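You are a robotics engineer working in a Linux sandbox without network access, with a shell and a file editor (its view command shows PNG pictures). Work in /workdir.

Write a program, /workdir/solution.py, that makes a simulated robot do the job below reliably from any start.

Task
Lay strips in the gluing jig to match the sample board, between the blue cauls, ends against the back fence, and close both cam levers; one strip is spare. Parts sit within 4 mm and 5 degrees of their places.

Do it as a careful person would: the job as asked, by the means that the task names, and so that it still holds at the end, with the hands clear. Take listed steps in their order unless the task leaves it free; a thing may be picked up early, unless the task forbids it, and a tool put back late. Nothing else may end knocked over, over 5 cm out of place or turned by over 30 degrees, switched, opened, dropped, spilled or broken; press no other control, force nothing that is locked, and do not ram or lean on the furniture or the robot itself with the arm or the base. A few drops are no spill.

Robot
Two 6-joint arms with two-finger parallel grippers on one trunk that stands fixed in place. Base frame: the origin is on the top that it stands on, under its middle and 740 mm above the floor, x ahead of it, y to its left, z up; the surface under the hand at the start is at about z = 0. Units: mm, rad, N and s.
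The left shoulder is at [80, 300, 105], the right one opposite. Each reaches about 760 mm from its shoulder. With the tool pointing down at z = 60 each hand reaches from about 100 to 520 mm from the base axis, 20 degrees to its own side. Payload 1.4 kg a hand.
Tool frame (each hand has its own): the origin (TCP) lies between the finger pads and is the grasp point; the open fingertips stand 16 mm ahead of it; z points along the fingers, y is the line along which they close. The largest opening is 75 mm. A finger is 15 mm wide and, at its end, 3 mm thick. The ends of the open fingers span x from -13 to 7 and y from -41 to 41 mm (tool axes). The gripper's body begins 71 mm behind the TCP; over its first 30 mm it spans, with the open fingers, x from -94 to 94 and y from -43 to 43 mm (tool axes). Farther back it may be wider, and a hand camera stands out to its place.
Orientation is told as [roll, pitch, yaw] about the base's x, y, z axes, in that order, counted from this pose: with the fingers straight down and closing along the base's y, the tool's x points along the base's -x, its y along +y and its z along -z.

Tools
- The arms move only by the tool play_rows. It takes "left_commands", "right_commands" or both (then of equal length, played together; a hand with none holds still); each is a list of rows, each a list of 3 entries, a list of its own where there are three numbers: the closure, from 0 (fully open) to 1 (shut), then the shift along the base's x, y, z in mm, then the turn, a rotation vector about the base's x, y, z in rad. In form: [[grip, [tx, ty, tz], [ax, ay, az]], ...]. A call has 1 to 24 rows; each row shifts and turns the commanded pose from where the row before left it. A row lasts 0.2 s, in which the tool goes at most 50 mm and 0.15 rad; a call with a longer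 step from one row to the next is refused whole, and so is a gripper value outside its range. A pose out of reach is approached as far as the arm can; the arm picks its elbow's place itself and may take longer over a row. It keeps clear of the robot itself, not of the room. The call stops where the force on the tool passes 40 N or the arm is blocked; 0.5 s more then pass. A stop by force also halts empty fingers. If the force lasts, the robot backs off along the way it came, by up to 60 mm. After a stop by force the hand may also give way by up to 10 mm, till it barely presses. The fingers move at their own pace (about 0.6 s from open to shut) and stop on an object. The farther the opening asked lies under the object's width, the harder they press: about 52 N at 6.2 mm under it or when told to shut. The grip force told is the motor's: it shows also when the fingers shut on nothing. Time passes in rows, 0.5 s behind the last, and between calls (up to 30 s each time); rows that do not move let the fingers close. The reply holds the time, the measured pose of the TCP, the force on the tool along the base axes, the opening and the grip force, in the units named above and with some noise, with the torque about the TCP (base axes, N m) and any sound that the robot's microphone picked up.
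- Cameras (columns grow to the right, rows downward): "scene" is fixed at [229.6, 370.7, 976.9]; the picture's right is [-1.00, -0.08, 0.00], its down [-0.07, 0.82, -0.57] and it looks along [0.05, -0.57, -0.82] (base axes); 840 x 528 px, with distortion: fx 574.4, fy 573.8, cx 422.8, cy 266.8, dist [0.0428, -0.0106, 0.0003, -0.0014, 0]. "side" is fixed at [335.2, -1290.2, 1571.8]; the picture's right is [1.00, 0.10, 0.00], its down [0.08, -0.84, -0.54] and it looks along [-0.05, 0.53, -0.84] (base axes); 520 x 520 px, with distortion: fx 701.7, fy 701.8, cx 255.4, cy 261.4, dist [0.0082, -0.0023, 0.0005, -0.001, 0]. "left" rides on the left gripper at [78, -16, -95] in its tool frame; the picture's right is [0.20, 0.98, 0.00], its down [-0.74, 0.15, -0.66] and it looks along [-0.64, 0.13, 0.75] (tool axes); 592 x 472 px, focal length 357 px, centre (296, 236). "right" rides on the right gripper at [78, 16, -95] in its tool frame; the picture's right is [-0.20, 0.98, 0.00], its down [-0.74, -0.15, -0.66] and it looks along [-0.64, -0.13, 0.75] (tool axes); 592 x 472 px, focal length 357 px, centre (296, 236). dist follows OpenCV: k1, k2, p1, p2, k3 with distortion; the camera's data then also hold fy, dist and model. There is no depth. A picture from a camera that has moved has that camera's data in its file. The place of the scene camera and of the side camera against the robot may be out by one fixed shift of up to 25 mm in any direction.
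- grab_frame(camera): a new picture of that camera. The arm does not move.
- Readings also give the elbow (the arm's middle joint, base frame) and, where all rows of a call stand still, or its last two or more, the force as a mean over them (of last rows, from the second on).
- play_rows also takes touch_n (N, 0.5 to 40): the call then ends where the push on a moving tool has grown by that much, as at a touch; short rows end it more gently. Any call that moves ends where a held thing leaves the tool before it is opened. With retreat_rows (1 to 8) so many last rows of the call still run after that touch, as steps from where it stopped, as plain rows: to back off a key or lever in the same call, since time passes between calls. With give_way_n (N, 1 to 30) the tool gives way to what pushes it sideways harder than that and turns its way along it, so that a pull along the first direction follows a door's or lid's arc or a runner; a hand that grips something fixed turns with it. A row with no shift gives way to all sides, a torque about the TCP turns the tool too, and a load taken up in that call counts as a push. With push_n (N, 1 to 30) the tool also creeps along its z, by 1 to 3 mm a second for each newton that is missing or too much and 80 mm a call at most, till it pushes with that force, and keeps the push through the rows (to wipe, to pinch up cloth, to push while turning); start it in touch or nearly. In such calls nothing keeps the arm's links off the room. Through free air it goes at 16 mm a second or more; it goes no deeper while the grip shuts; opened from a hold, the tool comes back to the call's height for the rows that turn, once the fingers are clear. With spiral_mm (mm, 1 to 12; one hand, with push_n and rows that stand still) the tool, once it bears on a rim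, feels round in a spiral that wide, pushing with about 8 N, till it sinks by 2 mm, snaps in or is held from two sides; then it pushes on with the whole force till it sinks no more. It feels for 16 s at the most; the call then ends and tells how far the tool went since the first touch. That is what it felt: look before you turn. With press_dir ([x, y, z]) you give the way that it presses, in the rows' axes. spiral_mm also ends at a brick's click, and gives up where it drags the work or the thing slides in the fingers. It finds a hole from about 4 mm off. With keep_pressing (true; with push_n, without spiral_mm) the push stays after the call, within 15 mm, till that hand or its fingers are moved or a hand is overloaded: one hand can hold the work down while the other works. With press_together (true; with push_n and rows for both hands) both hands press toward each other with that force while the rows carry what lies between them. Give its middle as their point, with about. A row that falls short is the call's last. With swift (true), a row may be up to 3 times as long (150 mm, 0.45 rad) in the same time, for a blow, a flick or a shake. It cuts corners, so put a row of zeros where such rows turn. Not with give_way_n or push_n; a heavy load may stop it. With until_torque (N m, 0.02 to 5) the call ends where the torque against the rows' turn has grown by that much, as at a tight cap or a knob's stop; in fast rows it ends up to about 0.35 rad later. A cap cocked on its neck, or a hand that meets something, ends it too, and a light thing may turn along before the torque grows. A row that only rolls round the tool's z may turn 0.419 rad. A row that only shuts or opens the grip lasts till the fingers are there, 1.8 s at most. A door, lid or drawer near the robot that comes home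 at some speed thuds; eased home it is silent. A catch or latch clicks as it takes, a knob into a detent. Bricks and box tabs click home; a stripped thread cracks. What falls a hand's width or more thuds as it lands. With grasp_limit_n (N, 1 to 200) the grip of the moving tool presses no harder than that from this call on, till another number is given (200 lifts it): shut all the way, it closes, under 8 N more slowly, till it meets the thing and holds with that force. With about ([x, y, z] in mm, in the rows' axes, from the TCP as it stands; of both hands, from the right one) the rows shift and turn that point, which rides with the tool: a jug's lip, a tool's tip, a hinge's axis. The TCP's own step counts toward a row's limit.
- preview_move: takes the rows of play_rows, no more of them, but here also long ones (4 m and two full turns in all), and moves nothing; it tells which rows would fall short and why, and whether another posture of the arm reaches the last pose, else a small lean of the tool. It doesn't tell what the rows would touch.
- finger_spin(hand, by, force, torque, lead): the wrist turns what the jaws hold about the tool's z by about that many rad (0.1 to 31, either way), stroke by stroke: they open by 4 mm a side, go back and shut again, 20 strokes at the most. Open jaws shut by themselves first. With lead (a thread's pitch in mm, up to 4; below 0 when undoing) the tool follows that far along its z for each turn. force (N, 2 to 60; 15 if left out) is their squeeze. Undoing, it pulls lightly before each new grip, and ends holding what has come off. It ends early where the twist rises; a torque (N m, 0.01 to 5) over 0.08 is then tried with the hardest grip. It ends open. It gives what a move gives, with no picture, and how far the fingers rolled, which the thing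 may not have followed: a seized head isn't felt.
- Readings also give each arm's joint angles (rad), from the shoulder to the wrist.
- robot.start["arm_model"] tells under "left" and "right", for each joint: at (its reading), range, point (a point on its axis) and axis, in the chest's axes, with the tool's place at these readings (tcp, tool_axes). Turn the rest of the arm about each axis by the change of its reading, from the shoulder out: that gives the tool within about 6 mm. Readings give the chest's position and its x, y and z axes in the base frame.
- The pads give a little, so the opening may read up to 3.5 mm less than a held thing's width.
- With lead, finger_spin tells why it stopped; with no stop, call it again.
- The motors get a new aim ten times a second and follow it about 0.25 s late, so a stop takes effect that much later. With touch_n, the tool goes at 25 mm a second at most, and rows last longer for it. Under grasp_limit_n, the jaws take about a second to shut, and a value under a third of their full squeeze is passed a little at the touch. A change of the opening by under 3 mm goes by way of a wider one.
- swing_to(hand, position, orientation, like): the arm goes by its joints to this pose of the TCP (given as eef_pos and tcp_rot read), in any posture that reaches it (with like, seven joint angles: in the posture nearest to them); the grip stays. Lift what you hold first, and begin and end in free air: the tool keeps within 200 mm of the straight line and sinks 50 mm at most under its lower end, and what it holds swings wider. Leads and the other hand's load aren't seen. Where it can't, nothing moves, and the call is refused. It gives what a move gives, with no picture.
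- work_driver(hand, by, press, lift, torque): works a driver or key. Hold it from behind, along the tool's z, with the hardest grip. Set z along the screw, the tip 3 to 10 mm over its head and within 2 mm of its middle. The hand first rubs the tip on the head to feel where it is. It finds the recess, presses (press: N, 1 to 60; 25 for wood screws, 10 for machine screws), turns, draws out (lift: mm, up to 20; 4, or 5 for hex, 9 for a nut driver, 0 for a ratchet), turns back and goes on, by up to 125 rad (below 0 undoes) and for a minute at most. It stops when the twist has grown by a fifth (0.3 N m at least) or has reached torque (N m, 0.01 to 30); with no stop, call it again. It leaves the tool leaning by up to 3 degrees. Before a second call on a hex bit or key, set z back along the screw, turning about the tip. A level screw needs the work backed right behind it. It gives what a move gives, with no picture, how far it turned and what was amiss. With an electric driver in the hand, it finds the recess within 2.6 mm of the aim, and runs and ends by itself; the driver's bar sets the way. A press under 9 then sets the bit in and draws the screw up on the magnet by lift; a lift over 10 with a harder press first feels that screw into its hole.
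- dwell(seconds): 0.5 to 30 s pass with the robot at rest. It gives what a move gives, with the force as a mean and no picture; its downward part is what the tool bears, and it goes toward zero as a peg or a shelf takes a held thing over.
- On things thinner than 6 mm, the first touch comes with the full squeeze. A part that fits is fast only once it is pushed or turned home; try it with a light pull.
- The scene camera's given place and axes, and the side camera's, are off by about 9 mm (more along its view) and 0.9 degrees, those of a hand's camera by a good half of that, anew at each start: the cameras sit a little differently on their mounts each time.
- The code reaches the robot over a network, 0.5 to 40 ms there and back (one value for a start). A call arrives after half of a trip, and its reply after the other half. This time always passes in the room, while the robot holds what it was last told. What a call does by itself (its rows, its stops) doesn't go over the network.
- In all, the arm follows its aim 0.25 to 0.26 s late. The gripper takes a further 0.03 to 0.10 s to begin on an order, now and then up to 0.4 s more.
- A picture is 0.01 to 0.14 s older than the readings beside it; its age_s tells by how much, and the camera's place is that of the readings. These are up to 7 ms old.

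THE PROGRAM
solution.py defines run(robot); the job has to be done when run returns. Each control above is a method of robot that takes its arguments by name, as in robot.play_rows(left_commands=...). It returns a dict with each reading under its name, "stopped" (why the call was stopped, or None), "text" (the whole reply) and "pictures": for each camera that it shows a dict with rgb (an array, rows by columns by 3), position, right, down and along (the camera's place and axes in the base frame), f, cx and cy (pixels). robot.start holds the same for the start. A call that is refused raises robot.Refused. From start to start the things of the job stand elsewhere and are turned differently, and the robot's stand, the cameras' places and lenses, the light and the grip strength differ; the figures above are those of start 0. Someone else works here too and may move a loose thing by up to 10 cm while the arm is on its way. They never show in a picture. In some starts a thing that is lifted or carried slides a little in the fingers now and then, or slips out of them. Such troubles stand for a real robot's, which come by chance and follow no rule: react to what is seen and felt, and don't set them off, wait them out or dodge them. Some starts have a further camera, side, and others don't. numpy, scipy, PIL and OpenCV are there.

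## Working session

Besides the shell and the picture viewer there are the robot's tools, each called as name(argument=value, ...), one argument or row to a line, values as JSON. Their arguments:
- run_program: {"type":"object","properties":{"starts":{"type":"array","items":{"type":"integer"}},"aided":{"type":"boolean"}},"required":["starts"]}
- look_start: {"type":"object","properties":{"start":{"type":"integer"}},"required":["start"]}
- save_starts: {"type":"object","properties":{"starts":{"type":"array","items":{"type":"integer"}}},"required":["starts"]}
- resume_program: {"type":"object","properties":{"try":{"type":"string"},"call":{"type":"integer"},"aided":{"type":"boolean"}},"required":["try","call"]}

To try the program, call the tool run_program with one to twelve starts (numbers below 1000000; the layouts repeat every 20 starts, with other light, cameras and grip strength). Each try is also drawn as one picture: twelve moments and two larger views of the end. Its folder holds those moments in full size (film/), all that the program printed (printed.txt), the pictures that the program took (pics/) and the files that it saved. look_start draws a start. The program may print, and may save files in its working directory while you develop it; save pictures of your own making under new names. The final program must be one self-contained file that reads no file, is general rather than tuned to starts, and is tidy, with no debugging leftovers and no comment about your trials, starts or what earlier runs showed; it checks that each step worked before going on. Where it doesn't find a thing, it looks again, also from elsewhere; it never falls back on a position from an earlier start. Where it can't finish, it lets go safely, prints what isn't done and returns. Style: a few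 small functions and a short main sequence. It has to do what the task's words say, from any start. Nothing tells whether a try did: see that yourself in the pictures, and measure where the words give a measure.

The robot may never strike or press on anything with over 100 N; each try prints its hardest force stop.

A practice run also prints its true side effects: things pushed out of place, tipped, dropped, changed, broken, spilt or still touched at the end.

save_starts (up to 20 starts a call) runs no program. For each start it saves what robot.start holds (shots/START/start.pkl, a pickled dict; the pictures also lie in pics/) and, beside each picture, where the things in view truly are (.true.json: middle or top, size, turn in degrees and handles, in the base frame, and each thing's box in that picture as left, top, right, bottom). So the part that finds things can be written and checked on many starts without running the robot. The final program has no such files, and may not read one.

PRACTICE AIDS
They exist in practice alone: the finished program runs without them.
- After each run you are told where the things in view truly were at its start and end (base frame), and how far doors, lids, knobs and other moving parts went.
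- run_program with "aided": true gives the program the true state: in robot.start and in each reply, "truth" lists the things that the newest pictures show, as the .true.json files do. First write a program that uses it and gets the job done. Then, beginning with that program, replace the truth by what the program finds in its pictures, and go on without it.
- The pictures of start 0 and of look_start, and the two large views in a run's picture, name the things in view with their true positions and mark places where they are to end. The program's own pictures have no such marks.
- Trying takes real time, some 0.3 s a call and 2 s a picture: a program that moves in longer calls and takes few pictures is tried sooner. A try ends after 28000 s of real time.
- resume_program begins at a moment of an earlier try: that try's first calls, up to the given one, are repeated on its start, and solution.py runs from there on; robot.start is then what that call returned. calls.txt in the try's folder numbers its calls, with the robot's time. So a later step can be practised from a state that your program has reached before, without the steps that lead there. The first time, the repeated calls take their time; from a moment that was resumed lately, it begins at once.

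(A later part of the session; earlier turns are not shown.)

run_program(
  starts=[247,251,246,257,244,249],
  aided=true,
)

```text
start 247: the program ran to its end; ended at 990 s after 491 calls; force stops 0; side effects: none; picture: runs/027_start247/film.png
truly, at the start (base frame, mm): blue caul middle [220.0, 68.0, 20.0], turned -17.0 degrees; wide walnut strip middle [226.0, -602.0, 11.0], turned -2.0 degrees; narrow maple strip middle [294.0, 110.0, 11.0], turned 4.0 degrees; narrow padauk strip middle [325.0, -552.0, 11.0], turned 3.0 degrees; narrow maple strip middle [554.0, 10.0, 11.0], turned -149.0 degrees; wide cherry strip middle [107.0, 69.0, 11.0], turned 14.0 degrees; narrow maple strip middle [106.0, -575.0, 11.0], turned -9.0 degrees; narrow padauk strip middle [409.0, 91.0, 11.0], turned 0.0 degrees; narrow maple strip middle [545.0, -438.0, 11.0], turned 149.0 degrees; wide walnut strip middle [341.0, 80.0, 11.0], turned 0.0 degrees; blue caul middle [415.0, -559.0, 20.0], turned 2.0 degrees; narrow walnut strip middle [285.0, -575.0, 11.0], turned 1.0 degrees; near cam lever middle [229.0, -380.0, 31.0], turned to 0.0 degrees (shut 0.0, open 100.0); far cam lever middle [339.0, -380.0, 31.0], turned to 0.0 degrees (shut 0.0, open 100.0)
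truly, at the end (base frame, mm): blue caul middle [290.0, -100.0, 32.0], turned -90.0 degrees; wide walnut strip middle [290.0, -285.0, 23.0], turned 90.0 degrees; narrow maple strip middle [290.0, -148.0, 23.0], turned -90.0 degrees; narrow padauk strip middle [290.0, -164.0, 23.0], turned 90.0 degrees; narrow maple strip middle [290.0, -262.0, 23.0], turned -90.0 degrees; wide cherry strip middle [290.0, -205.0, 23.0], turned -90.0 degrees; narrow maple strip middle [290.0, -180.0, 23.0], turned 90.0 degrees; narrow padauk strip middle [290.0, -246.0, 23.0], turned -90.0 degrees; narrow maple strip middle [290.0, -230.0, 23.0], turned -90.0 degrees; wide walnut strip middle [289.0, -125.0, 23.0], turned -90.0 degrees; blue caul middle [290.0, -310.0, 32.0], turned 90.0 degrees; near cam lever middle [229.0, -380.0, 31.0], turned to 0.0 degrees (shut 0.0, open 100.0); far cam lever middle [338.0, -380.0, 31.0], turned to 1.8 degrees (shut 0.0, open 100.0); narrow walnut strip middle [282.0, -575.0, 11.0], turned 2.0 degrees; striped sample board middle [603.0, -205.0, 125.0], turned -90.0 degrees
truly, parts that move: near cam lever turns from 0 (shut) to 100 (open) degrees: 0 at the start, 0 to 0 on the way, 0 at the end; far cam lever turns from 0 (shut) to 100 (open) degrees: 0 at the start, 0 to 1.8 on the way, 1.8 at the end
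setback: staged drop / setback: staged drop / setback: staged drop / setback: staged drop / setback: there is no room to look from / setback: there is no room to look from / setback: there is no room to look from / setback: there is no room to look from / setback: there is no room to look from / setback: there is no room to look from / not done: the levers aren't both shut
489 calls 989s real 1669s
VERDICT FAIL 0,0 -1,0 0,0 0,0 0,0 0,0 0,0 0,0 0,0 0,0 0,0 [0, 2]

start 251: the program ran to its end; ended at 1170 s after 557 calls; force stops 0; side effects: none; picture: runs/027_start251/film.png
truly, at the start (base frame, mm): blue caul middle [242.0, 77.0, 20.0], turned 0.0 degrees; wide walnut strip middle [232.0, -577.0, 11.0], turned 6.0 degrees; narrow maple strip middle [285.0, 75.0, 11.0], turned 1.0 degrees; narrow padauk strip middle [327.0, -560.0, 11.0], turned 1.0 degrees; narrow maple strip middle [486.0, 110.0, 11.0], turned 11.0 degrees; wide cherry strip middle [151.0, 102.0, 11.0], turned 20.0 degrees; narrow maple strip middle [65.0, -512.0, 11.0], turned 38.0 degrees; narrow padauk strip middle [406.0, 116.0, 11.0], turned 5.0 degrees; narrow maple strip middle [568.0, -443.0, 11.0], turned 2.0 degrees; wide walnut strip middle [334.0, 57.0, 11.0], turned 4.0 degrees; blue caul middle [395.0, -598.0, 20.0], turned 11.0 degrees; narrow walnut strip middle [285.0, -575.0, 11.0], turned 1.0 degrees; near cam lever middle [229.0, -380.0, 31.0], turned to 0.0 degrees (shut 0.0, open 100.0); far cam lever middle [339.0, -380.0, 31.0], turned to 0.0 degrees (shut 0.0, open 100.0)
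truly, at the end (base frame, mm): blue caul middle [290.0, -100.0, 32.0], turned -90.0 degrees; wide walnut strip middle [290.0, -285.0, 23.0], turned 90.0 degrees; narrow maple strip middle [290.0, -148.0, 23.0], turned -90.0 degrees; narrow padauk strip middle [290.0, -164.0, 23.0], turned 90.0 degrees; narrow maple strip middle [290.0, -230.0, 23.0], turned 90.0 degrees; wide cherry strip middle [290.0, -205.0, 23.0], turned -90.0 degrees; narrow maple strip middle [290.0, -262.0, 23.0], turned -90.0 degrees; narrow padauk strip middle [290.0, -246.0, 23.0], turned -90.0 degrees; narrow maple strip middle [290.0, -180.0, 23.0], turned -90.0 degrees; wide walnut strip middle [290.0, -125.0, 23.0], turned -90.0 degrees; blue caul middle [290.0, -310.0, 32.0], turned 90.0 degrees; near cam lever middle [229.0, -380.0, 31.0], turned to -0.0 degrees (shut 0.0, open 100.0); far cam lever middle [338.0, -380.0, 31.0], turned to 0.8 degrees (shut 0.0, open 100.0); narrow walnut strip middle [285.0, -575.0, 11.0], turned 1.0 degrees; striped sample board middle [603.0, -205.0, 125.0], turned -90.0 degrees
truly, parts that move: near cam lever turns from 0 (shut) to 100 (open) degrees: 0 at the start, 0 to 0 on the way, -0 at the end; far cam lever turns from 0 (shut) to 100 (open) degrees: 0 at the start, 0 to 0.8 on the way, 0.8 at the end
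drop / setback: there is no room to look from / setback: staged drop / setback: staged drop / setback: staged drop / setback: there is no room to look from / setback: there is no room to look from / setback: there is no room to look from / setback: there is no room to look from / setback: there is no room to look from / setback: there is no room to look from / not done: the levers aren't both shut
555 calls 1170s real 2099s
VERDICT FAIL 0,0 0,0 0,0 0,0 0,0 0,0 0,0 0,0 0,0 0,0 0,0 [0, 1]

start 246: the program ran to its end; ended at 1225 s after 573 calls; force stops 0; side effects: none; picture: runs/027_start246/film.png
truly, at the start (base frame, mm): blue caul middle [253.0, 607.0, 20.0], turned -21.0 degrees; wide walnut strip middle [284.0, -64.0, 11.0], turned 2.0 degrees; narrow maple strip middle [341.0, 588.0, 11.0], turned -4.0 degrees; narrow padauk strip middle [398.0, -73.0, 11.0], turned -10.0 degrees; narrow maple strip middle [545.0, 549.0, 11.0], turned -4.0 degrees; wide cherry strip middle [106.0, 525.0, 11.0], turned -31.0 degrees; narrow maple strip middle [182.0, 18.0, 11.0], turned 29.0 degrees; narrow padauk strip middle [461.0, 610.0, 11.0], turned 2.0 degrees; narrow maple strip middle [634.0, -22.0, 11.0], turned 10.0 degrees; wide walnut strip middle [396.0, 601.0, 11.0], turned 3.0 degrees; blue caul middle [552.0, 27.0, 20.0], turned 7.0 degrees; narrow walnut strip middle [335.0, -75.0, 11.0], turned 1.0 degrees; far cam lever middle [389.0, 120.0, 31.0], turned to 0.0 degrees (shut 0.0, open 100.0); near cam lever middle [279.0, 120.0, 31.0], turned to 0.0 degrees (shut 0.0, open 100.0)
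truly, at the end (base frame, mm): blue caul middle [340.0, 400.0, 32.0], turned -90.0 degrees; wide walnut strip middle [340.0, 215.0, 23.0], turned 90.0 degrees; narrow maple strip middle [340.0, 320.0, 23.0], turned 90.0 degrees; narrow padauk strip middle [340.0, 254.0, 23.0], turned -90.0 degrees; narrow maple strip middle [340.0, 270.0, 23.0], turned 90.0 degrees; wide cherry strip middle [340.0, 295.0, 23.0], turned -90.0 degrees; narrow maple strip middle [340.0, 352.0, 23.0], turned 90.0 degrees; narrow padauk strip middle [340.0, 336.0, 23.0], turned -90.0 degrees; narrow maple strip middle [340.0, 238.0, 23.0], turned 90.0 degrees; wide walnut strip middle [338.0, 375.0, 23.0], turned -90.0 degrees; blue caul middle [339.0, 190.0, 32.0], turned -90.0 degrees; near cam lever middle [275.0, 146.0, 31.0], turned to 100.0 degrees (shut 0.0, open 100.0); far cam lever middle [385.0, 146.0, 31.0], turned to 100.0 degrees (shut 0.0, open 100.0); narrow walnut strip middle [335.0, -75.0, 11.0], turned 1.0 degrees; striped sample board middle [653.0, 295.0, 125.0], turned -90.0 degrees
truly, parts that move: far cam lever turns from 0 (shut) to 100 (open) degrees: 0 at the start, 0 to 100 on the way, 100 at the end; near cam lever turns from 0 (shut) to 100 (open) degrees: 0 at the start, 0 to 100 on the way, 100 at the end
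setback: staged drop / setback: staged drop / setback: staged drop / setback: staged drop / setback: staged drop / done
571 calls 1225s real 2036s
VERDICT OK 0,0 -2,0 0,0 0,0 0,0 0,0 0,0 0,0 0,0 0,0 -1,0 [100, 100]

start 257: the program ran to its end; ended at 1173 s after 595 calls; force stops 0; side effects: none; picture: runs/027_start257/film.png
truly, at the start (base frame, mm): blue caul middle [281.0, 618.0, 20.0], turned -10.0 degrees; wide walnut strip middle [272.0, -115.0, 11.0], turned 2.0 degrees; narrow maple strip middle [344.0, 595.0, 11.0], turned 0.0 degrees; narrow padauk strip middle [393.0, -94.0, 11.0], turned -1.0 degrees; narrow maple strip middle [596.0, 518.0, 11.0], turned -23.0 degrees; wide cherry strip middle [154.0, 556.0, 11.0], turned 134.0 degrees; narrow maple strip middle [151.0, 98.0, 11.0], turned -140.0 degrees; narrow padauk strip middle [461.0, 595.0, 11.0], turned -2.0 degrees; narrow maple strip middle [561.0, -49.0, 11.0], turned -18.0 degrees; wide walnut strip middle [401.0, 582.0, 11.0], turned 1.0 degrees; blue caul middle [450.0, -54.0, 20.0], turned -3.0 degrees; narrow walnut strip middle [335.0, -75.0, 11.0], turned 1.0 degrees; far cam lever middle [389.0, 120.0, 31.0], turned to 0.0 degrees (shut 0.0, open 100.0); near cam lever middle [279.0, 120.0, 31.0], turned to 0.0 degrees (shut 0.0, open 100.0)
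truly, at the end (base frame, mm): blue caul middle [339.0, 400.0, 32.0], turned -90.0 degrees; wide walnut strip middle [340.0, 215.0, 23.0], turned 90.0 degrees; narrow maple strip middle [340.0, 352.0, 23.0], turned -90.0 degrees; narrow padauk strip middle [339.0, 254.0, 23.0], turned 90.0 degrees; narrow maple strip middle [340.0, 270.0, 23.0], turned -90.0 degrees; wide cherry strip middle [340.0, 295.0, 23.0], turned 90.0 degrees; narrow maple strip middle [340.0, 320.0, 23.0], turned -90.0 degrees; narrow padauk strip middle [340.0, 336.0, 23.0], turned -90.0 degrees; narrow maple strip middle [340.0, 238.0, 23.0], turned 90.0 degrees; wide walnut strip middle [339.0, 375.0, 23.0], turned -90.0 degrees; blue caul middle [340.0, 190.0, 32.0], turned 90.0 degrees; near cam lever middle [275.0, 146.0, 31.0], turned to 100.0 degrees (shut 0.0, open 100.0); far cam lever middle [385.0, 146.0, 31.0], turned to 100.0 degrees (shut 0.0, open 100.0); narrow walnut strip middle [335.0, -75.0, 11.0], turned 1.0 degrees
truly, parts that move: far cam lever turns from 0 (shut) to 100 (open) degrees: 0 at the start, 0 to 100 on the way, 100 at the end; near cam lever turns from 0 (shut) to 100 (open) degrees: 0 at the start, 0 to 100 on the way, 100 at the end
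setback: staged drop / setback: staged drop / setback: staged drop / setback: staged drop / done
593 calls 1172s real 2042s
VERDICT OK -1,0 -1,0 0,0 0,0 0,0 0,0 0,0 -1,0 0,0 0,0 0,0 [100, 100]

start 244: the program ran to its end; ended at 751 s after 348 calls; force stops 0; side effects: gj strip8 is still touched; picture: runs/027_start244/film.png
truly, at the start (base frame, mm): blue caul middle [229.0, 46.0, 20.0], turned -19.0 degrees; wide walnut strip middle [167.0, -521.0, 11.0], turned 10.0 degrees; narrow maple strip middle [308.0, 120.0, 11.0], turned -8.0 degrees; narrow padauk strip middle [384.0, -568.0, 11.0], turned -4.0 degrees; narrow maple strip middle [547.0, 153.0, 11.0], turned 169.0 degrees; wide cherry strip middle [130.0, 7.0, 11.0], turned 2.0 degrees; narrow maple strip middle [243.0, -591.0, 11.0], turned 3.0 degrees; narrow padauk strip middle [452.0, 60.0, 11.0], turned 6.0 degrees; narrow maple strip middle [585.0, -474.0, 11.0], turned 9.0 degrees; wide walnut strip middle [387.0, 72.0, 11.0], turned 7.0 degrees; blue caul middle [433.0, -593.0, 20.0], turned -2.0 degrees; narrow walnut strip middle [335.0, -575.0, 11.0], turned 1.0 degrees; near cam lever middle [279.0, -380.0, 31.0], turned to 0.0 degrees (shut 0.0, open 100.0); far cam lever middle [389.0, -380.0, 31.0], turned to 0.0 degrees (shut 0.0, open 100.0)
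truly, at the end (base frame, mm): blue caul middle [340.0, -100.0, 32.0], turned -90.0 degrees; wide walnut strip middle [340.0, -125.0, 23.0], turned 90.0 degrees; narrow maple strip middle [340.0, -180.0, 23.0], turned -90.0 degrees; narrow padauk strip middle [340.0, -164.0, 23.0], turned 90.0 degrees; narrow maple strip middle [547.0, 153.0, 11.0], turned 169.0 degrees; wide cherry strip middle [340.0, -205.0, 23.0], turned -90.0 degrees; narrow maple strip middle [340.0, -148.0, 23.0], turned -90.0 degrees; narrow padauk strip middle [452.0, 60.0, 11.0], turned 6.0 degrees; narrow maple strip middle [323.0, -2.0, 157.0], turned -93.0 degrees; wide walnut strip middle [387.0, 72.0, 11.0], turned 7.0 degrees; blue caul middle [433.0, -593.0, 20.0], turned -2.0 degrees; near cam lever middle [279.0, -380.0, 31.0], turned to -0.0 degrees (shut 0.0, open 100.0); far cam lever middle [389.0, -380.0, 31.0], turned to 0.2 degrees (shut 0.0, open 100.0); narrow walnut strip middle [335.0, -575.0, 11.0], turned 1.0 degrees; striped sample board middle [653.0, -205.0, 125.0], turned -90.0 degrees
truly, parts that move: near cam lever turns from 0 (shut) to 100 (open) degrees: 0 at the start, 0 to 0 on the way, -0 at the end; far cam lever turns from 0 (shut) to 100 (open) degrees: 0 at the start, 0 to 0.2 on the way, 0.2 at the end
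setback: staged drop / setback: staged drop / setback: staged drop / not done: there is no free place for the maple / not done: there is no free place for the maple
346 calls 743s real 1384s
VERDICT FAIL 0,0 0,0 0,0 0,0 0,0 0,0 0,50 0,82 0,82 0,160 0,210 [0, 0]

start 249: the program ran to its end; ended at 2582 s after 1061 calls; force stops 0; side effects: none; picture: runs/027_start249/film.png
truly, at the start (base frame, mm): blue caul middle [280.0, 118.0, 20.0], turned -9.0 degrees; wide walnut strip middle [172.0, -491.0, 11.0], turned -8.0 degrees; narrow maple strip middle [338.0, 131.0, 11.0], turned 2.0 degrees; narrow padauk strip middle [395.0, -510.0, 11.0], turned 7.0 degrees; narrow maple strip middle [520.0, -46.0, 11.0], turned -173.0 degrees; wide cherry strip middle [181.0, 27.0, 11.0], turned -7.0 degrees; narrow maple strip middle [272.0, -545.0, 11.0], turned -17.0 degrees; narrow padauk strip middle [443.0, 113.0, 11.0], turned 0.0 degrees; narrow maple strip middle [574.0, -539.0, 11.0], turned -10.0 degrees; wide walnut strip middle [393.0, 117.0, 11.0], turned -5.0 degrees; blue caul middle [462.0, -539.0, 20.0], turned 1.0 degrees; narrow walnut strip middle [335.0, -525.0, 11.0], turned 1.0 degrees; near cam lever middle [279.0, -330.0, 31.0], turned to 0.0 degrees (shut 0.0, open 100.0); far cam lever middle [389.0, -330.0, 31.0], turned to 0.0 degrees (shut 0.0, open 100.0)
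truly, at the end (base frame, mm): blue caul middle [340.0, -50.0, 32.0], turned -90.0 degrees; wide walnut strip middle [339.0, -75.0, 23.0], turned 90.0 degrees; narrow maple strip middle [339.0, -130.0, 23.0], turned -90.0 degrees; narrow padauk strip middle [339.0, -114.0, 23.0], turned 90.0 degrees; narrow maple strip middle [340.0, -212.0, 23.0], turned -90.0 degrees; wide cherry strip middle [339.0, -155.0, 23.0], turned -90.0 degrees; narrow maple strip middle [340.0, -98.0, 23.0], turned -90.0 degrees; narrow padauk strip middle [340.0, -196.0, 23.0], turned -90.0 degrees; narrow maple strip middle [339.0, -180.0, 23.0], turned -90.0 degrees; wide walnut strip middle [339.0, -235.0, 23.0], turned -90.0 degrees; blue caul middle [340.0, -260.0, 32.0], turned 90.0 degrees; near cam lever middle [279.0, -330.0, 31.0], turned to 0.4 degrees (shut 0.0, open 100.0); narrow walnut strip middle [335.0, -525.0, 11.0], turned 1.0 degrees; far cam lever middle [389.0, -330.0, 31.0], turned to 0.3 degrees (shut 0.0, open 100.0)
truly, parts that move: near cam lever turns from 0 (shut) to 100 (open) degrees: 0 at the start, 0 to 1.4 on the way, 0.4 at the end; far cam lever turns from 0 (shut) to 100 (open) degrees: 0 at the start, 0 to 0.3 on the way, 0.3 at the end
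k from / setback: there is no room to look from / setback: the fingers met something on their way down to the caul / setback: there is no room to look from / setback: there is no room to look from / setback: there is no room to look from / setback: there is no room to look from / setback: there is no room to look from / setback: there is no room to look from / not done: the levers aren't both shut
1059 calls 2582s real 4298s
VERDICT FAIL 0,0 -1,0 0,0 -1,0 -1,0 -1,0 -1,0 0,0 0,0 -1,0 0,0 [0, 0]
```

```bash
cd /workdir/dev; ls; wc -l see.py models.py arm.py bench.py skills.py; cat skills.py
```

```text
F.pkl
P.pkl
__pycache__
arm.py
arm1.py
ba.py
bench.py
build.py
cal1.py
cal2.py
cal3.py
calls.py
col1.py
col2.py
col3.py
col3_runs.pkl
col3_shots.pkl
col4.py
col5.py
coldata.pkl
drops.py
e1.py
e2.py
e3.py
e4.py
exp.py
fartest.py
fing.py
fit0.py
fr1.py
harness.py
hcams.pkl
hcams2.pkl
hcams3.pkl
hcams4.pkl
hviews.pkl
hviews18.pkl
hviews19.pkl
jig0.py
kin.py
main.py
mkset.py
mkviews.py
mkviews19.py
models.py
mont.py
rec.py
reg.pkl
scams.pkl
see.py
set_runs.pkl
set_shots.pkl
shorts.py
skills.py
steps.py
sweep.py
t1.py
t10.py
t11.py
t12.py
t13.py
t14.py
t15.py
t16.py
t17.py
t18.py
t19.py
t2.py
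t20.py
t21.py
t22.py
t23.py
t24.py
t3.py
t4.py
t5.py
t6.py
t7.py
t8.py
t9.py
ver.py
vis0.py
  356 see.py
  363 models.py
  201 arm.py
  204 bench.py
  605 skills.py
 1729 total


# ---------------------------------------------------------------- looking for parts

class Unfinished(Exception):
    """The job can't be brought to its end."""


def look_over(bench, arm, pose, **options):
    """Look at a place from well above, facing either way along its x, or else from the arm's side."""
    bench.use(arm)
    arm.opening = 75
    obstacles, points, out = bench.obstacles(arm, None, 30), hand_points(75), (pose[:3, 3] - arm.base)[:2]
    facing = flat(*arm.base[:2], np.arctan2(*out[::-1])) @ flat(np.clip(norm(out), 300, 640), 0, 0, pose[2, 3])
    aims = list(product((125, 200), (-12, 5, 22), (pose, pose @ flat(0, 0, np.pi)))) + list(product([200], (5, 35), [facing]))
    views = [aim @ hand_pose([0, 0, 0], lean=lean * DEG) @ frame([64, 0, -height]) for height, lean, aim in aims]
    clear = [[view] for view in views if obstacles.clearance(carry(view, points)) > 15 and bench.strain(arm, [view]) < 20]
    if not clear:
        raise Setback("there is no room to look from")
    bench.travel(arm, *bench.easiest(arm, clear))
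    return bench.look(arm, **options)


def arm_for(bench, pose):
    """The main arm if a place is within its reach, else the nearer one."""
    return min(bench.arms, key=lambda arm: max(norm(pose[:3, 3] - arm.base), 560))


def hunt(bench, lost):
    """Look for a part round its last place, from more and more sides; true once pictures agree on how it lies."""
    arm, views, guesses = arm_for(bench, lost.pose), [], []
    for along, yaw in ((0, 90), (0, 0), (0, 45), (90, 90), (-90, 90), (0, 135)):
        middle = guesses[0] if guesses else lost.pose @ flat(along, 0)
        views.append(look_over(bench, arm, middle @ flat(0, 0, yaw * DEG)))
        places = guess_places(views[-1], bench.bodies() + [views[-1].fingers], [lost.name], (0, BED + 2, 34))
        guesses += [pose for _, pose in places if norm((pose - lost.pose)[:2, 3]) < 200][:3]
        if guesses:
            part, seen = find_stray(views[-3:], bench.bodies(), lost.name, guesses)
            guesses = [flat(*part.pose[:2, 3], heading(part.pose), 20)] if seen else []
            if seen > 1:
                part.measured = part.on_side or part.askew
                bench.add([part])
                return True
    return False


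def surveys(bench):
    """Pictures of the fixed cameras, with the main arm swung to one side and then to the other."""
    bench.use(bench.arms[0])
    for bearing in (-60, 50):
        bench.park(bench.arms[0], bearing)
        yield from filter(None, map(bench.survey, bench.fixed_cameras))


def look_around(bench, slot):
    """Look for the part that a slot needs, step by step from more places."""
    yield
    views = []
    for view in surveys(bench):
        yield views.append(view)
    for part in [part for part in bench.parts if part.colour == slot.colour and not part.measured]:
        view = look_over(bench, arm_for(bench, part.pose), part.pose, at=part.unsettle(2.5))
        yield identify(view, bench.bodies() + [view.fingers], part)
    for view in views:
        for _, pose in guess_places(view, bench.bodies(), [slot.name], [0])[:3]:
            yield look_over(bench, arm_for(bench, pose), pose @ flat(0, 0, 90 * DEG), search=True)
    yield hunt(bench, slot)
    for arm, out, bearing in product(bench.arms, (220, 450), range(-70, 81, 30)):
        pose = flat(*arm.base[:2], bearing * DEG) @ flat(out, 0)
        if arm is arm_for(bench, pose) and norm(pose[:3, 3] - carry(bench.jig.pose, JIG_MIDDLE)) < 520:
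            yield look_over(bench, arm, pose @ flat(0, 0, 90 * DEG * (out < 300)), search=True)


# ---------------------------------------------------------------- taking parts up and putting them down

def backed(pose, mm):
    return pose @ frame([0, 0, -mm])


GRASPS = sorted((abs(back) / 25 + abs(lean - 3) / 8 + abs(roll) / 3 + flip / 3, flip, back, lean * DEG, roll * DEG)
                for flip in (0, np.pi) for back in range(-80, 81, 20)
                for lean in (-18, -10, 0, 10, 18, 26) for roll in range(-30, 31, 10))


def plan_grasp(bench, arm, part, goal):
    """The cost of the easiest grasp that reaches a part, keeps clear and can bring it to the goal, and that grasp."""
    obstacles, best = bench.obstacles(arm, part, -5), (np.inf, None)
    hands = {extra: hand_points(part.width + extra) for extra in (28, 20, 15, 11)}
    for cost, flip, back, lean, roll in GRASPS:
        tips = max(part.height - 16, 4) if part.height > 30 or part.askew else max(part.height - 18, 4)
        tips = max(tips, 3 + (part.width / 2 + 10) * abs(np.sin(roll)))
        if cost >= best[0] or tips + part.width / 2 * abs(np.sin(roll)) > part.height - 4:
            continue
        grip = hand_pose([-back, 0, tips - part.height / 2 + FINGERTIP], 0, lean, roll)
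        pose = part.pose @ flat(0, 0, flip) @ grip
        if norm(backed(pose, 140)[:2, 3] - arm.base[:2]) > 560:
            continue
        room, extra = max((min(extra / 2, obstacles.clearance(carry(pose, hands[extra])) + 2), extra) for extra in hands)
        cost += max(0, 9 - room) ** 2 / 8
        if room > 1 and cost < best[0]:
            ends = [] if goal is None else [goal @ flat(-12, 0) @ hand_pose(grip[:3, 3], 0, lean)]
            cost += bench.strain(arm, [pose, backed(pose, 45), *ends])
            best = min(best, (cost, (flip, grip, part.width + extra)), key=lambda plan: plan[0])
    return best


def approach(bench, arm, part, goal):
    """Bring the open fingers over a part, looking at it till it is where they expect it; give the grasp's pose."""
    for back, height in ((40, 85), (0, 42), (0, 42), (0, 42)):
        grasp = plan_grasp(bench, arm, part, goal)[1]
        if grasp is None:
            raise Setback(f"no grasp reaches the {part.name}")
        flip, grip, opening = grasp
        part.turn_frame([0, 0, flip])
        planned, arm.opening = part.pose, 75 if back else opening
        bench.travel(arm, planned @ grip @ frame([back, 0, -height]))
        view = bench.look(arm, at=part.unsettle(2.5), search=bool(back))
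        filled = cover(view, view.outline.bodies, part, [part.colour])[0]
        if part in bench.parts and (view.outline.support(part)[1] < .35 or filled < .2):
            bench.lose(part)
        if part not in bench.parts:
            raise Setback(f"the {part.name} isn't where it was")
        if back:
            name = part.name
            identify(view, view.outline.bodies, part)
            if part.name != name:
                raise Setback(f"what seemed a {name} is a {part.name}")
        if not back and norm(between(planned, part.pose) * [.5, 1, 1, 20, 100, 100]) < 6:
            break
    return part.pose @ grip


def close_on(arm, part, pose):
    """Lower the open fingers round a part and shut them; give the width that they come to."""
    slant = abs(pose[:3, 2] @ part.pose[:3, 1])
    for mm in (28, 14, 0) if slant > .25 else (28, 0):
        arm.move(backed(pose, mm), within=2.2, step=12)
    if between(arm.pose(), pose)[2] > 10:
        raise Setback(f"the fingers met something on their way down to the {part.name}")
    if slant > .25 and part.height < 30:  # slanting fingers must sink as they close, or the upper one passes over
        arm.move(frame(-14 * slant * part.pose[:3, 2]) @ pose)
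        arm.grip(min(part.width + 14, arm.opening - 3))
    return arm.grip(0) + .7


def grasp(bench, arm, part, goal):
    """Take hold of a part, and check by its width that it is what it seemed."""
    pose, opening = approach(bench, arm, part, goal), arm.opening
    bench.misses += 1
    width, part.measured = close_on(arm, part, pose), True
    miss, other, name, on_side = min((abs(width - kind[1 + on_side]), name != part.name, name, on_side)
                                     for name, kind in KINDS.items() if kind[0] == part.colour for on_side in (False, True))
    if miss > 2.8:
        bench.lose(part)
    else:
        bench.misses, part.on_side = 0, on_side
        part.rename(name)
    if miss > 2.8 or other:
        arm.grip(opening + 4)
        raise Setback(f"what the fingers closed on is {width:.0f} mm wide")
    local = inv(arm.pose()) @ part.pose
    along = local[:3, 0] * [1, 0, 1] / norm(local[[0, 2], 0])
    part.pose = frame(local[:3, 3] * [1, 0, 1], np.transpose([along, [0, 1, 0], np.cross(along, [0, 1, 0])]))
    part.doubt = np.diag([0, 0, 9, 0, 1e-3, 0]) * part.askew
    part.parent, part.askew, arm.held = arm.tool, False, part


def check_hold(bench, arm):
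    """See how the held part sits in the fingers."""
    if arm.read("width") < arm.held.width - 4:
        raise Setback(f"the {arm.held.name} has slipped out")
    bench.look(arm, at=arm.held.loosen((3, .4, 1.5), (.7, 2, .4)))


def pick(bench, arm, part, goal):
    bench.use(arm)
    grasp(bench, arm, part, goal)
    arm.move(shifted(backed(arm.pose(), 20), z=35))
    check_hold(bench, arm)


def lower(bench, arm, goal):
    """Bring the held part to just above a goal, checking twice how it sits in the fingers."""
    part = arm.held
    bench.travel(arm, shifted(goal, z=50) @ inv(part.pose))
    check_hold(bench, arm)
    arm.move(shifted(goal, z=42) @ inv(part.pose), within=3)
    arm.move(shifted(goal, z=5) @ inv(part.pose), within=2)
    check_hold(bench, arm)


def let_go(arm, level):
    """Open just enough to leave the held part where it stands, and draw the fingers out."""
    part, arm.held = arm.held, None
    part.lay_level(level)
    arm.grip(part.width + 7)
    arm.move(shifted(arm.pose(), z=48))


def free_spots(bench, part):
    """Free places on the table that both arms reach, the best first."""
    obstacles, spots = Solids([body for body in [bench.posts] + bench.bodies() if body is not part]), []
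    for x, y, yaw in product(range(200, 481, 20), range(-280, 281, 20), range(0, 360, 15)):
        spot = flat(x, y, yaw * DEG, part.height / 2)
        away = [norm(spot[:3, 3] - arm.base) for arm in bench.arms]
        if 180 < min(away) and max(away) < 520:
            room = obstacles.clearance(carry(spot, AXIS * 1.1)) - part.width / 2
            spots += [(sum(np.maximum(away, 380)) / 30 - min(room, 35) / 3, len(spots), spot)] * int(room > 10)
    return [spot for *_, spot in sorted(spots)]


def set_aside(bench, arm):
    """Put the held part down on the table, where the main arm can take it up."""
    part, main = arm.held, bench.arms[0]
    bench.use(arm)
    bench.survey(bench.fixed_cameras[0])
    obstacles, points = bench.obstacles(arm, part, -9), hand_points(part.width + 7)
    for spot in free_spots(bench, part):
        pose = spot @ inv(part.pose)
        if obstacles.clearance(carry(pose, points)) > 4 and bench.strain(arm, [pose]) < 2 \
                and plan_grasp(bench, main, Part(part.name, spot), None)[0] < 9:
            lower(bench, arm, spot)
            arm.move(shifted(spot, z=-4) @ inv(part.pose), step=10)
            arm.sync()
            part.relays += 1
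            return let_go(arm, 0)
    raise Unfinished(f"there is no free place for the {part.name}")


def hand_over(bench, giver, goal):
    """Pass a part that lay on its side to the other hand, which takes it by its proper sides."""
    part, taker = giver.held, bench.other(giver)
    way = np.sign(taker.base[1])
    if taker not in bench.calibrated:
        bench.use(taker)
    bench.use(giver)
    meetings = [[frame([x, 0, 165], turn([way * 45 * DEG, 0, 0])) @ inv(part.pose)] for x in (330, 290, 370)]
    bench.travel(giver, *bench.easiest(giver, meetings))
    check_hold(bench, giver)
    upright = Part(part.name, part.world(), on_side=True, askew=True).unsettle(4)
    upright.turn_frame([-way * 90 * DEG, 0, 0])
    bench.parts[bench.parts.index(part)], bench.working = upright, None
    try:
        grasp(bench, taker, upright, goal)
    except Setback:
        bench.parts = [other for other in bench.parts if other is not upright] + [part]
        taker.move(backed(taker.pose(), 50))
        raise
    giver.held = None
    giver.grip(part.width + 25)
    giver.move(backed(giver.pose(), 60))
    bench.use(taker)
    check_hold(bench, taker)


def fingertips(pose, place, lean=0.0, roll=0.0):
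    """The tool's pose that puts the shut fingertips at a place in some frame."""
    return backed(pose @ hand_pose(place, 0, lean * DEG, roll * DEG), FINGERTIP)


def plan_stroke(bench, arm, part, places):
    """The handiest pose that sets the shut fingertips on one of some places in a part's frame, if any does."""
    obstacles, points = bench.obstacles(arm, None, -5), hand_points(0)
    yaws = heading(part.pose), heading(part.pose) + np.pi, np.arctan2(*(part.pose[:3, 3] - arm.base)[1::-1])
    tips = [fingertips(frame(carry(part.pose, place), turn([0, 0, yaw])), [lean / 8, 0, 0], lean)
            for place in places for lean in (0, -10, -20, 15, 30, 45) for yaw in yaws]
    tips = [[tip] for tip in tips if obstacles.clearance(carry(shifted(tip, z=5), points)) > 1]
    tip = bench.easiest(arm, tips) if tips else []
    return tip if bench.strain(arm, tip) < np.inf else []


def stroke(bench, arm, part, tip, shift):
    """Set the shut fingertips down on or beside a part, and move them by a shift."""
    bench.use(arm)
    arm.opening, before = 0, part.pose
    bench.travel(arm, shifted(tip, z=45))
    bench.look(arm, also=[part.unsettle(1)] if part.seated else [])
    tip = shifted(tip, *(part.pose - before)[:3, 3])
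    arm.move(shifted(tip, z=22), within=3)
    arm.move(shifted(tip, z=7), within=2)
    arm.move(shifted(tip, z=-5))
    gone = 0
    for _ in range(int(norm(shift) / 8) + 10):
        if gone < norm(shift):
            gone += arm.shove(8 * shift / norm(shift))
    arm.sync()
    arm.move(shifted(arm.pose(), z=45))


def on_top(part):
    return [(along, 0, part.height / 2) for along in (0, 70, -70)]


def behind(part, way):
    """Places from which a part can be pushed one way, in its own frame."""
    return [-way * (np.array([LENGTH, part.width, 0]) / 2 + gap) + [along * way[1], 0, 12 - part.height / 2]
            for along in (0, 70, -70) for gap in (13, 27)]


def work_free(bench, part):
    """Push, or else drag, a part that can't be grasped toward where there is most room; true if there is a way."""
    arm, axis, bench.misses = arm_for(bench, part.pose), AXIS * 1.1 + [0, 0, 2], 0
    obstacles = Solids([body for body in [bench.posts] + bench.bodies() if body is not part])

    def room(way):
        return [min(obstacles.clearance(carry(part.pose, axis + way * mm)), part.width / 2 + 14) for mm in (0, 15, 30, 50)]

    ways = [way for way in np.r_[np.eye(3)[:2], -np.eye(3)[:2]] if min(room(way)) > min(room(way)[0], part.width / 2) - 3]
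    ways.sort(key=lambda way: max(400, norm(carry(part.pose, 50 * way) - arm.base)) / 3 - sum(room(way)))
    for way, places in [(way, behind(part, way)) for way in ways] + [(way, on_top(part)) for way in ways]:
        for tip in plan_stroke(bench, arm, part, places):
            stroke(bench, arm, part, tip, 62 * part.pose[:3, :3] @ way * [1, 1, 0])
            part.pose = part.pose @ frame(45 * way)
            bench.lose(part)
            return True
    return False


def candidates(bench, slot, laid):
    """The free parts of a slot's kind; if some lie astray, those alone."""
    parts = [part for part in bench.parts if part.name == slot.name and part not in laid
             and not any(may_be(part, lost, 30) for lost in bench.not_found)]
    return [part for part in parts if part.askew or part.pose[2, 3] > part.height / 2 + 5] or parts


def plan_fetch(bench, slot, parts):
    """The cost, arm, part and goal of the handiest way to fetch one of these parts."""
    main, helper = bench.arms
    best = np.inf, None, parts[0], None
    for direct, part in product((True, False), parts):
        arm, detour = main if direct != part.on_side else helper, 0 if direct else 9 + 30 * part.relays
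        goal = slot.pose if direct and arm is main else None
        if detour < best[0]:
            best = min(best, (plan_grasp(bench, arm, part, goal)[0] + detour, arm, part, goal), key=lambda plan: plan[0])
    return best


def fetch(bench, slot, laid):
    """Take up a part of the kind that a slot needs, or move one to where it can be taken."""
    for _ in look_around(bench, slot):
        parts = candidates(bench, slot, laid)
        if parts:
            cost, arm, part, goal = plan_fetch(bench, slot, parts)
            part.seated = False
            if (cost == np.inf or bench.misses > 2) and work_free(bench, part):
                return
            if cost == np.inf:
                raise Unfinished(f"the {part.name} can't be got at")
            return pick(bench, arm, part, goal)
    bench.not_found, bench.searches = [], bench.searches + 1
    if bench.searches > 2:
        raise Unfinished(f"no {slot.name} was found")


# ---------------------------------------------------------------- filling the jig

def make_slots(jig, names):
    """Where each part is to lie, from the side fence on, and how wide a gap the fingers need beside it."""
    slots, y, beside = [], SIDE_FENCE, 28
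    for name in ["caul", *names, "caul"]:
        _, width, height = KINDS[name]
        slots.append(Part(name, jig.pose @ flat(BACK_FENCE - LENGTH / 2, y - width / 2, 0, BED + height / 2)))
        slots[-1].gap = 10 if height > beside + 14 else 13 + (beside - height + 18) / 4
        y, beside = y - width, height
    return slots


def offset(part, slot):
    """How far a part lies from a slot: along it, across it, and in degrees."""
    local = inv(slot.pose) @ part.world()
    return np.array([*local[:2, 3], (heading(local) / DEG + 90) % 180 - 90])


def laid_parts(bench, slots):
    """The parts that lie in or just beside their slots, from the side fence on."""
    laid = []
    for slot in slots:
        fitting = [part for part in bench.parts if part.name == slot.name and part not in laid
                   and not (part.parent or part.askew or part.on_side) and abs((part.pose - slot.pose)[2, 3]) < 4
                   and np.all(abs(offset(part, slot) + [12, 15, 0]) < [26, 21, 10])]
        if not fitting:
            break
        laid.append(max(fitting, key=lambda part: offset(part, slot)[1]))
    return laid


def lay(bench, arm, slot):
    """Lower the held part beside its slot, slide it against the back fence and let go."""
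    part = arm.held
    bench.use(arm)
    lower(bench, arm, slot.pose @ flat(-12, -slot.gap))
    arm.move(slot.pose @ flat(4, -slot.gap) @ inv(part.pose), step=8)
    if (part.world() - slot.pose)[2, 3] > 11:
        raise Setback(f"the {part.name} doesn't come down on the jig's bed")
    gone = np.inf
    for _ in range(6):
        last, gone = gone, arm.shove(5 * slot.pose[:3, 0])
        if last + gone < 3.5 and offset(part, slot)[0] > -4:
            break
    let_go(arm, BED)
    part.pose = slot.pose @ flat(0, offset(part, slot)[1])
    arm.grip(0)
    bench.look(arm, at=part)


def push_sideways(bench, arm, part, slot):
    """Push a laid part against its neighbour with the tips of the shut fingers."""
    short, side, skew = offset(part, slot)
    roll, wide = 15 * (part.width < part.height), part.width / 2 + 3
    way = [(side - 9, part.height + 14), (side - 9, part.height + 8), (side - 8, 5), (2, 5), (-6, 6), (-9, 60)]
    poses = bench.easiest(arm, [[fingertips(slot.pose, [min(short, 0) - 5, y - wide, z - part.height / 2], lean, roll)
                                 for y, z in way] for lean in (0, -10, -20)])
    arm.opening = 0
    bench.travel(arm, poses[0])
    arm.move(poses[1], within=2.5)
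    arm.move(poses[2], within=2.5)
    arm.move(poses[3], step=8)
    arm.shove(5 * slot.pose[:3, 1])
    arm.move(poses[4])
    arm.move(poses[5])


def inspect(bench, arm, part, slot):
    """Look across the jig at a part that should now sit in its slot, so that the ends of all show well."""
    part.pose, part.doubt, part.seated, arm.opening = slot.pose, np.zeros((6, 6)), False, 0
    others = [other.loosen((2, 0, 0)) for other in bench.parts if other.seated]
    views = [[slot.pose @ flat(0, 0, yaw * DEG) @ hand_pose([-25, 0, 85])] for yaw in (90, -90)]
    bench.travel(arm, *bench.easiest(arm, views))
    bench.look(arm, at=part.unsettle(2), also=others)
    part.seated = abs(offset(part, slot)[1]) < 4 and abs(offset(part, slot)[2]) < 2


def seat_step(bench, arm, laid, slots):
    """Push or drag one laid part that isn't home yet; true if there is none."""
    ends = [offset(part, slot)[0] for part, slot in zip(laid, slots)]
    for part, slot, end in zip(laid, slots, ends):
        part.seated |= part is not laid[-1]
        if part.seated:
            part.pose = slot.pose @ flat(min(end, 2), 0)
        short = np.clip(np.median(ends), -2, 1) - end
        if part.nudges < 6 and (short > 2.7 or not part.seated):
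            part.nudges += 1
            bench.use(arm)
            if part.seated:
                for tip in plan_stroke(bench, arm, part, on_top(part)):
                    stroke(bench, arm, part, tip, (short + 25) * slot.pose[:3, 0])
            else:
                push_sideways(bench, arm, part, slot)
            inspect(bench, arm, part, slot)
            return False
    return True


def fill_step(bench, slots):
    """Do the next thing that filling the jig needs; true once all slots are right."""
    main, laid = bench.arms[0], laid_parts(bench, slots)
    holder = next((arm for arm in bench.arms if arm.held), None)
    if holder:
        slot = slots[len(laid)]
        if holder.held.on_side:
            hand_over(bench, holder, None if holder is main else slot.pose)
        elif holder is main and holder.held.name == slot.name:
            lay(bench, main, slot)
        else:
            set_aside(bench, holder)
    elif bench.lost:
        lost = bench.lost.pop()
        if not hunt(bench, lost):
            bench.not_found.append(lost)
    elif seat_step(bench, main, laid, slots):
        if len(laid) == len(slots):
            return True
        knocked = [lever for lever in bench.levers if lever_angle(lever) < LEVER_OPEN - 20 * DEG]
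        if knocked:
            swing_step(bench, knocked[0], LEVER_OPEN)
        else:
            fetch(bench, slots[len(laid)], laid)
    return False


# ---------------------------------------------------------------- the levers

def lever_angle(lever):
    return (heading(lever.pose) + 1.5 * np.pi) % (2 * np.pi) - 1.5 * np.pi


def swing_step(bench, lever, goal):
    """Swing a lever to an angle by its handle; true once it is seen there."""
    arm, pivot = bench.arms[0], bench.jig.pose @ frame(lever.pose[:3, 3])
    view = look_over(bench, arm, pivot @ flat(-25, -25, 0, 50))
    seen, angle = read_lever(view, view.outline.bodies, lever), lever_angle(lever)
    if seen and abs(angle - goal) < 5 * DEG:
        return True
    angles = np.linspace(angle, goal + 9 * DEG * np.sign(goal - (LEVER_OPEN + LEVER_SHUT) / 2), 9)
    grips = [frame([LEVER_LENGTH, 0, 76], turn([0, -tilt * DEG, 0])) @ hand_pose([0, 0, 0], yaw * DEG)
             for tilt in (0, 8) for yaw in (130, 100, 160, 70, 40)]
    arc = bench.easiest(arm, [[pivot @ flat(0, 0, at) @ grip for at in angles] for grip in grips])
    arm.opening = 45
    bench.travel(arm, shifted(arc[0], z=45))
    bench.look(arm, also=[lever.loosen(degrees=(0, 0, 2))])
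    arm.move(shifted(arc[0], z=26), within=3)
    arm.move(arc[0], within=3)
    if arm.grip(0) > 12:
        lever.pose = flat(*lever.pose[:2, 3], goal)
        arm.follow([arm.solve(pose)[0] for pose in arc[1:]], step=8)
        arm.sync()
    arm.grip(45)
    arm.move(shifted(arm.pose(), z=45))
    return False


def shut_step(bench):
    """Swing each lever that isn't shut; true once both are seen shut."""
    return all([swing_step(bench, lever, LEVER_SHUT) for lever in bench.levers])


# ---------------------------------------------------------------- the job

def recover(bench):
    """After a setback, note a part that slipped, let go of what isn't to be carried, and lift the hands."""
    for arm in bench.arms:
        if arm.held and arm.grip(0) < arm.held.width - 4:
            bench.lose(arm.held)
            arm.held = None
        elif not arm.held and arm.opening == 0 and arm.read("width") > 8:
            arm.grip(arm.read("width") + 20)
        if arm.pose()[2, 3] < 90:
            arm.move(backed(arm.pose(), 50))


def keep_at(bench, step, what, tries):
    """Repeat a step till it says that nothing is left to do."""
    troubled = False
    for _ in range(tries):
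        try:
            if troubled:
                recover(bench)
            troubled = False
            if step():
                return
        except Setback as trouble:
            print("setback:", trouble)
            troubled = True
    raise Unfinished(what)


def set_up(bench):
    """Find the jig, make the arm nearer to it the main one, and tie that arm's camera to the jig."""
    for arm in bench.arms:
        arm.sync()
    seen = next(filter(None, (find_jig(bench.fixed_view(name)) for name in bench.fixed_cameras)), None)
    if seen is None:
        raise Unfinished("the jig wasn't found")
    jig, *levers = make_jig(flat(*seen[0].pose[:2, 3], heading(seen[0].pose)))
    bench.jig, bench.levers, bench.sample = jig, levers, make_sample(jig)
    bench.arms.sort(key=lambda arm: norm(carry(jig.pose, JIG_MIDDLE) - arm.base))
    main, helper = bench.arms
    bench.park(helper)
    bench.working = main
    bench.travel(main, jig.pose @ hand_pose([10, 130, 130], lean=5 * DEG))
    bench.calibrate(main)
    bench.look(main, also=[jig.loosen((16, 16, 0), (0, 0, 1))])


def sample_views(bench):
    yield from list(surveys(bench))
    for y in (161, 100, 220):
        bench.travel(bench.arms[0], bench.jig.pose @ hand_pose([190, y, 250], lean=35 * DEG))
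        yield bench.look(bench.arms[0])


def study_sample(bench):
    """The strips of the sample board, read from as many places as it takes to be sure."""
    votes = Counter()
    for view in sample_views(bench):
        margin, names = read_sample(view, bench.sample[1])
        votes[tuple(names)] += margin
        if 2 * max(votes.values()) - sum(votes.values()) > 60:
            break
    return max(votes, key=votes.get)


def withdraw(bench):
    """Put down what a hand still holds, and draw both hands clear; true once they are."""
    for arm in bench.arms:
        if arm.held:
            set_aside(bench, arm)
        bench.park(arm)
    return True


def run(robot):
    bench = Bench(robot)
    try:
        set_up(bench)
        slots = make_slots(bench.jig, study_sample(bench))
        keep_at(bench, lambda: fill_step(bench, slots), "the jig isn't filled", 130)
        keep_at(bench, lambda: shut_step(bench), "the levers aren't both shut", 6)
        print("done")
    except (Unfinished, Setback) as reason:
        print("not done:", reason)
    try:
        keep_at(bench, lambda: withdraw(bench), "the hands aren't clear", 3)
    except Unfinished as reason:
        print("not done:", reason)
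```

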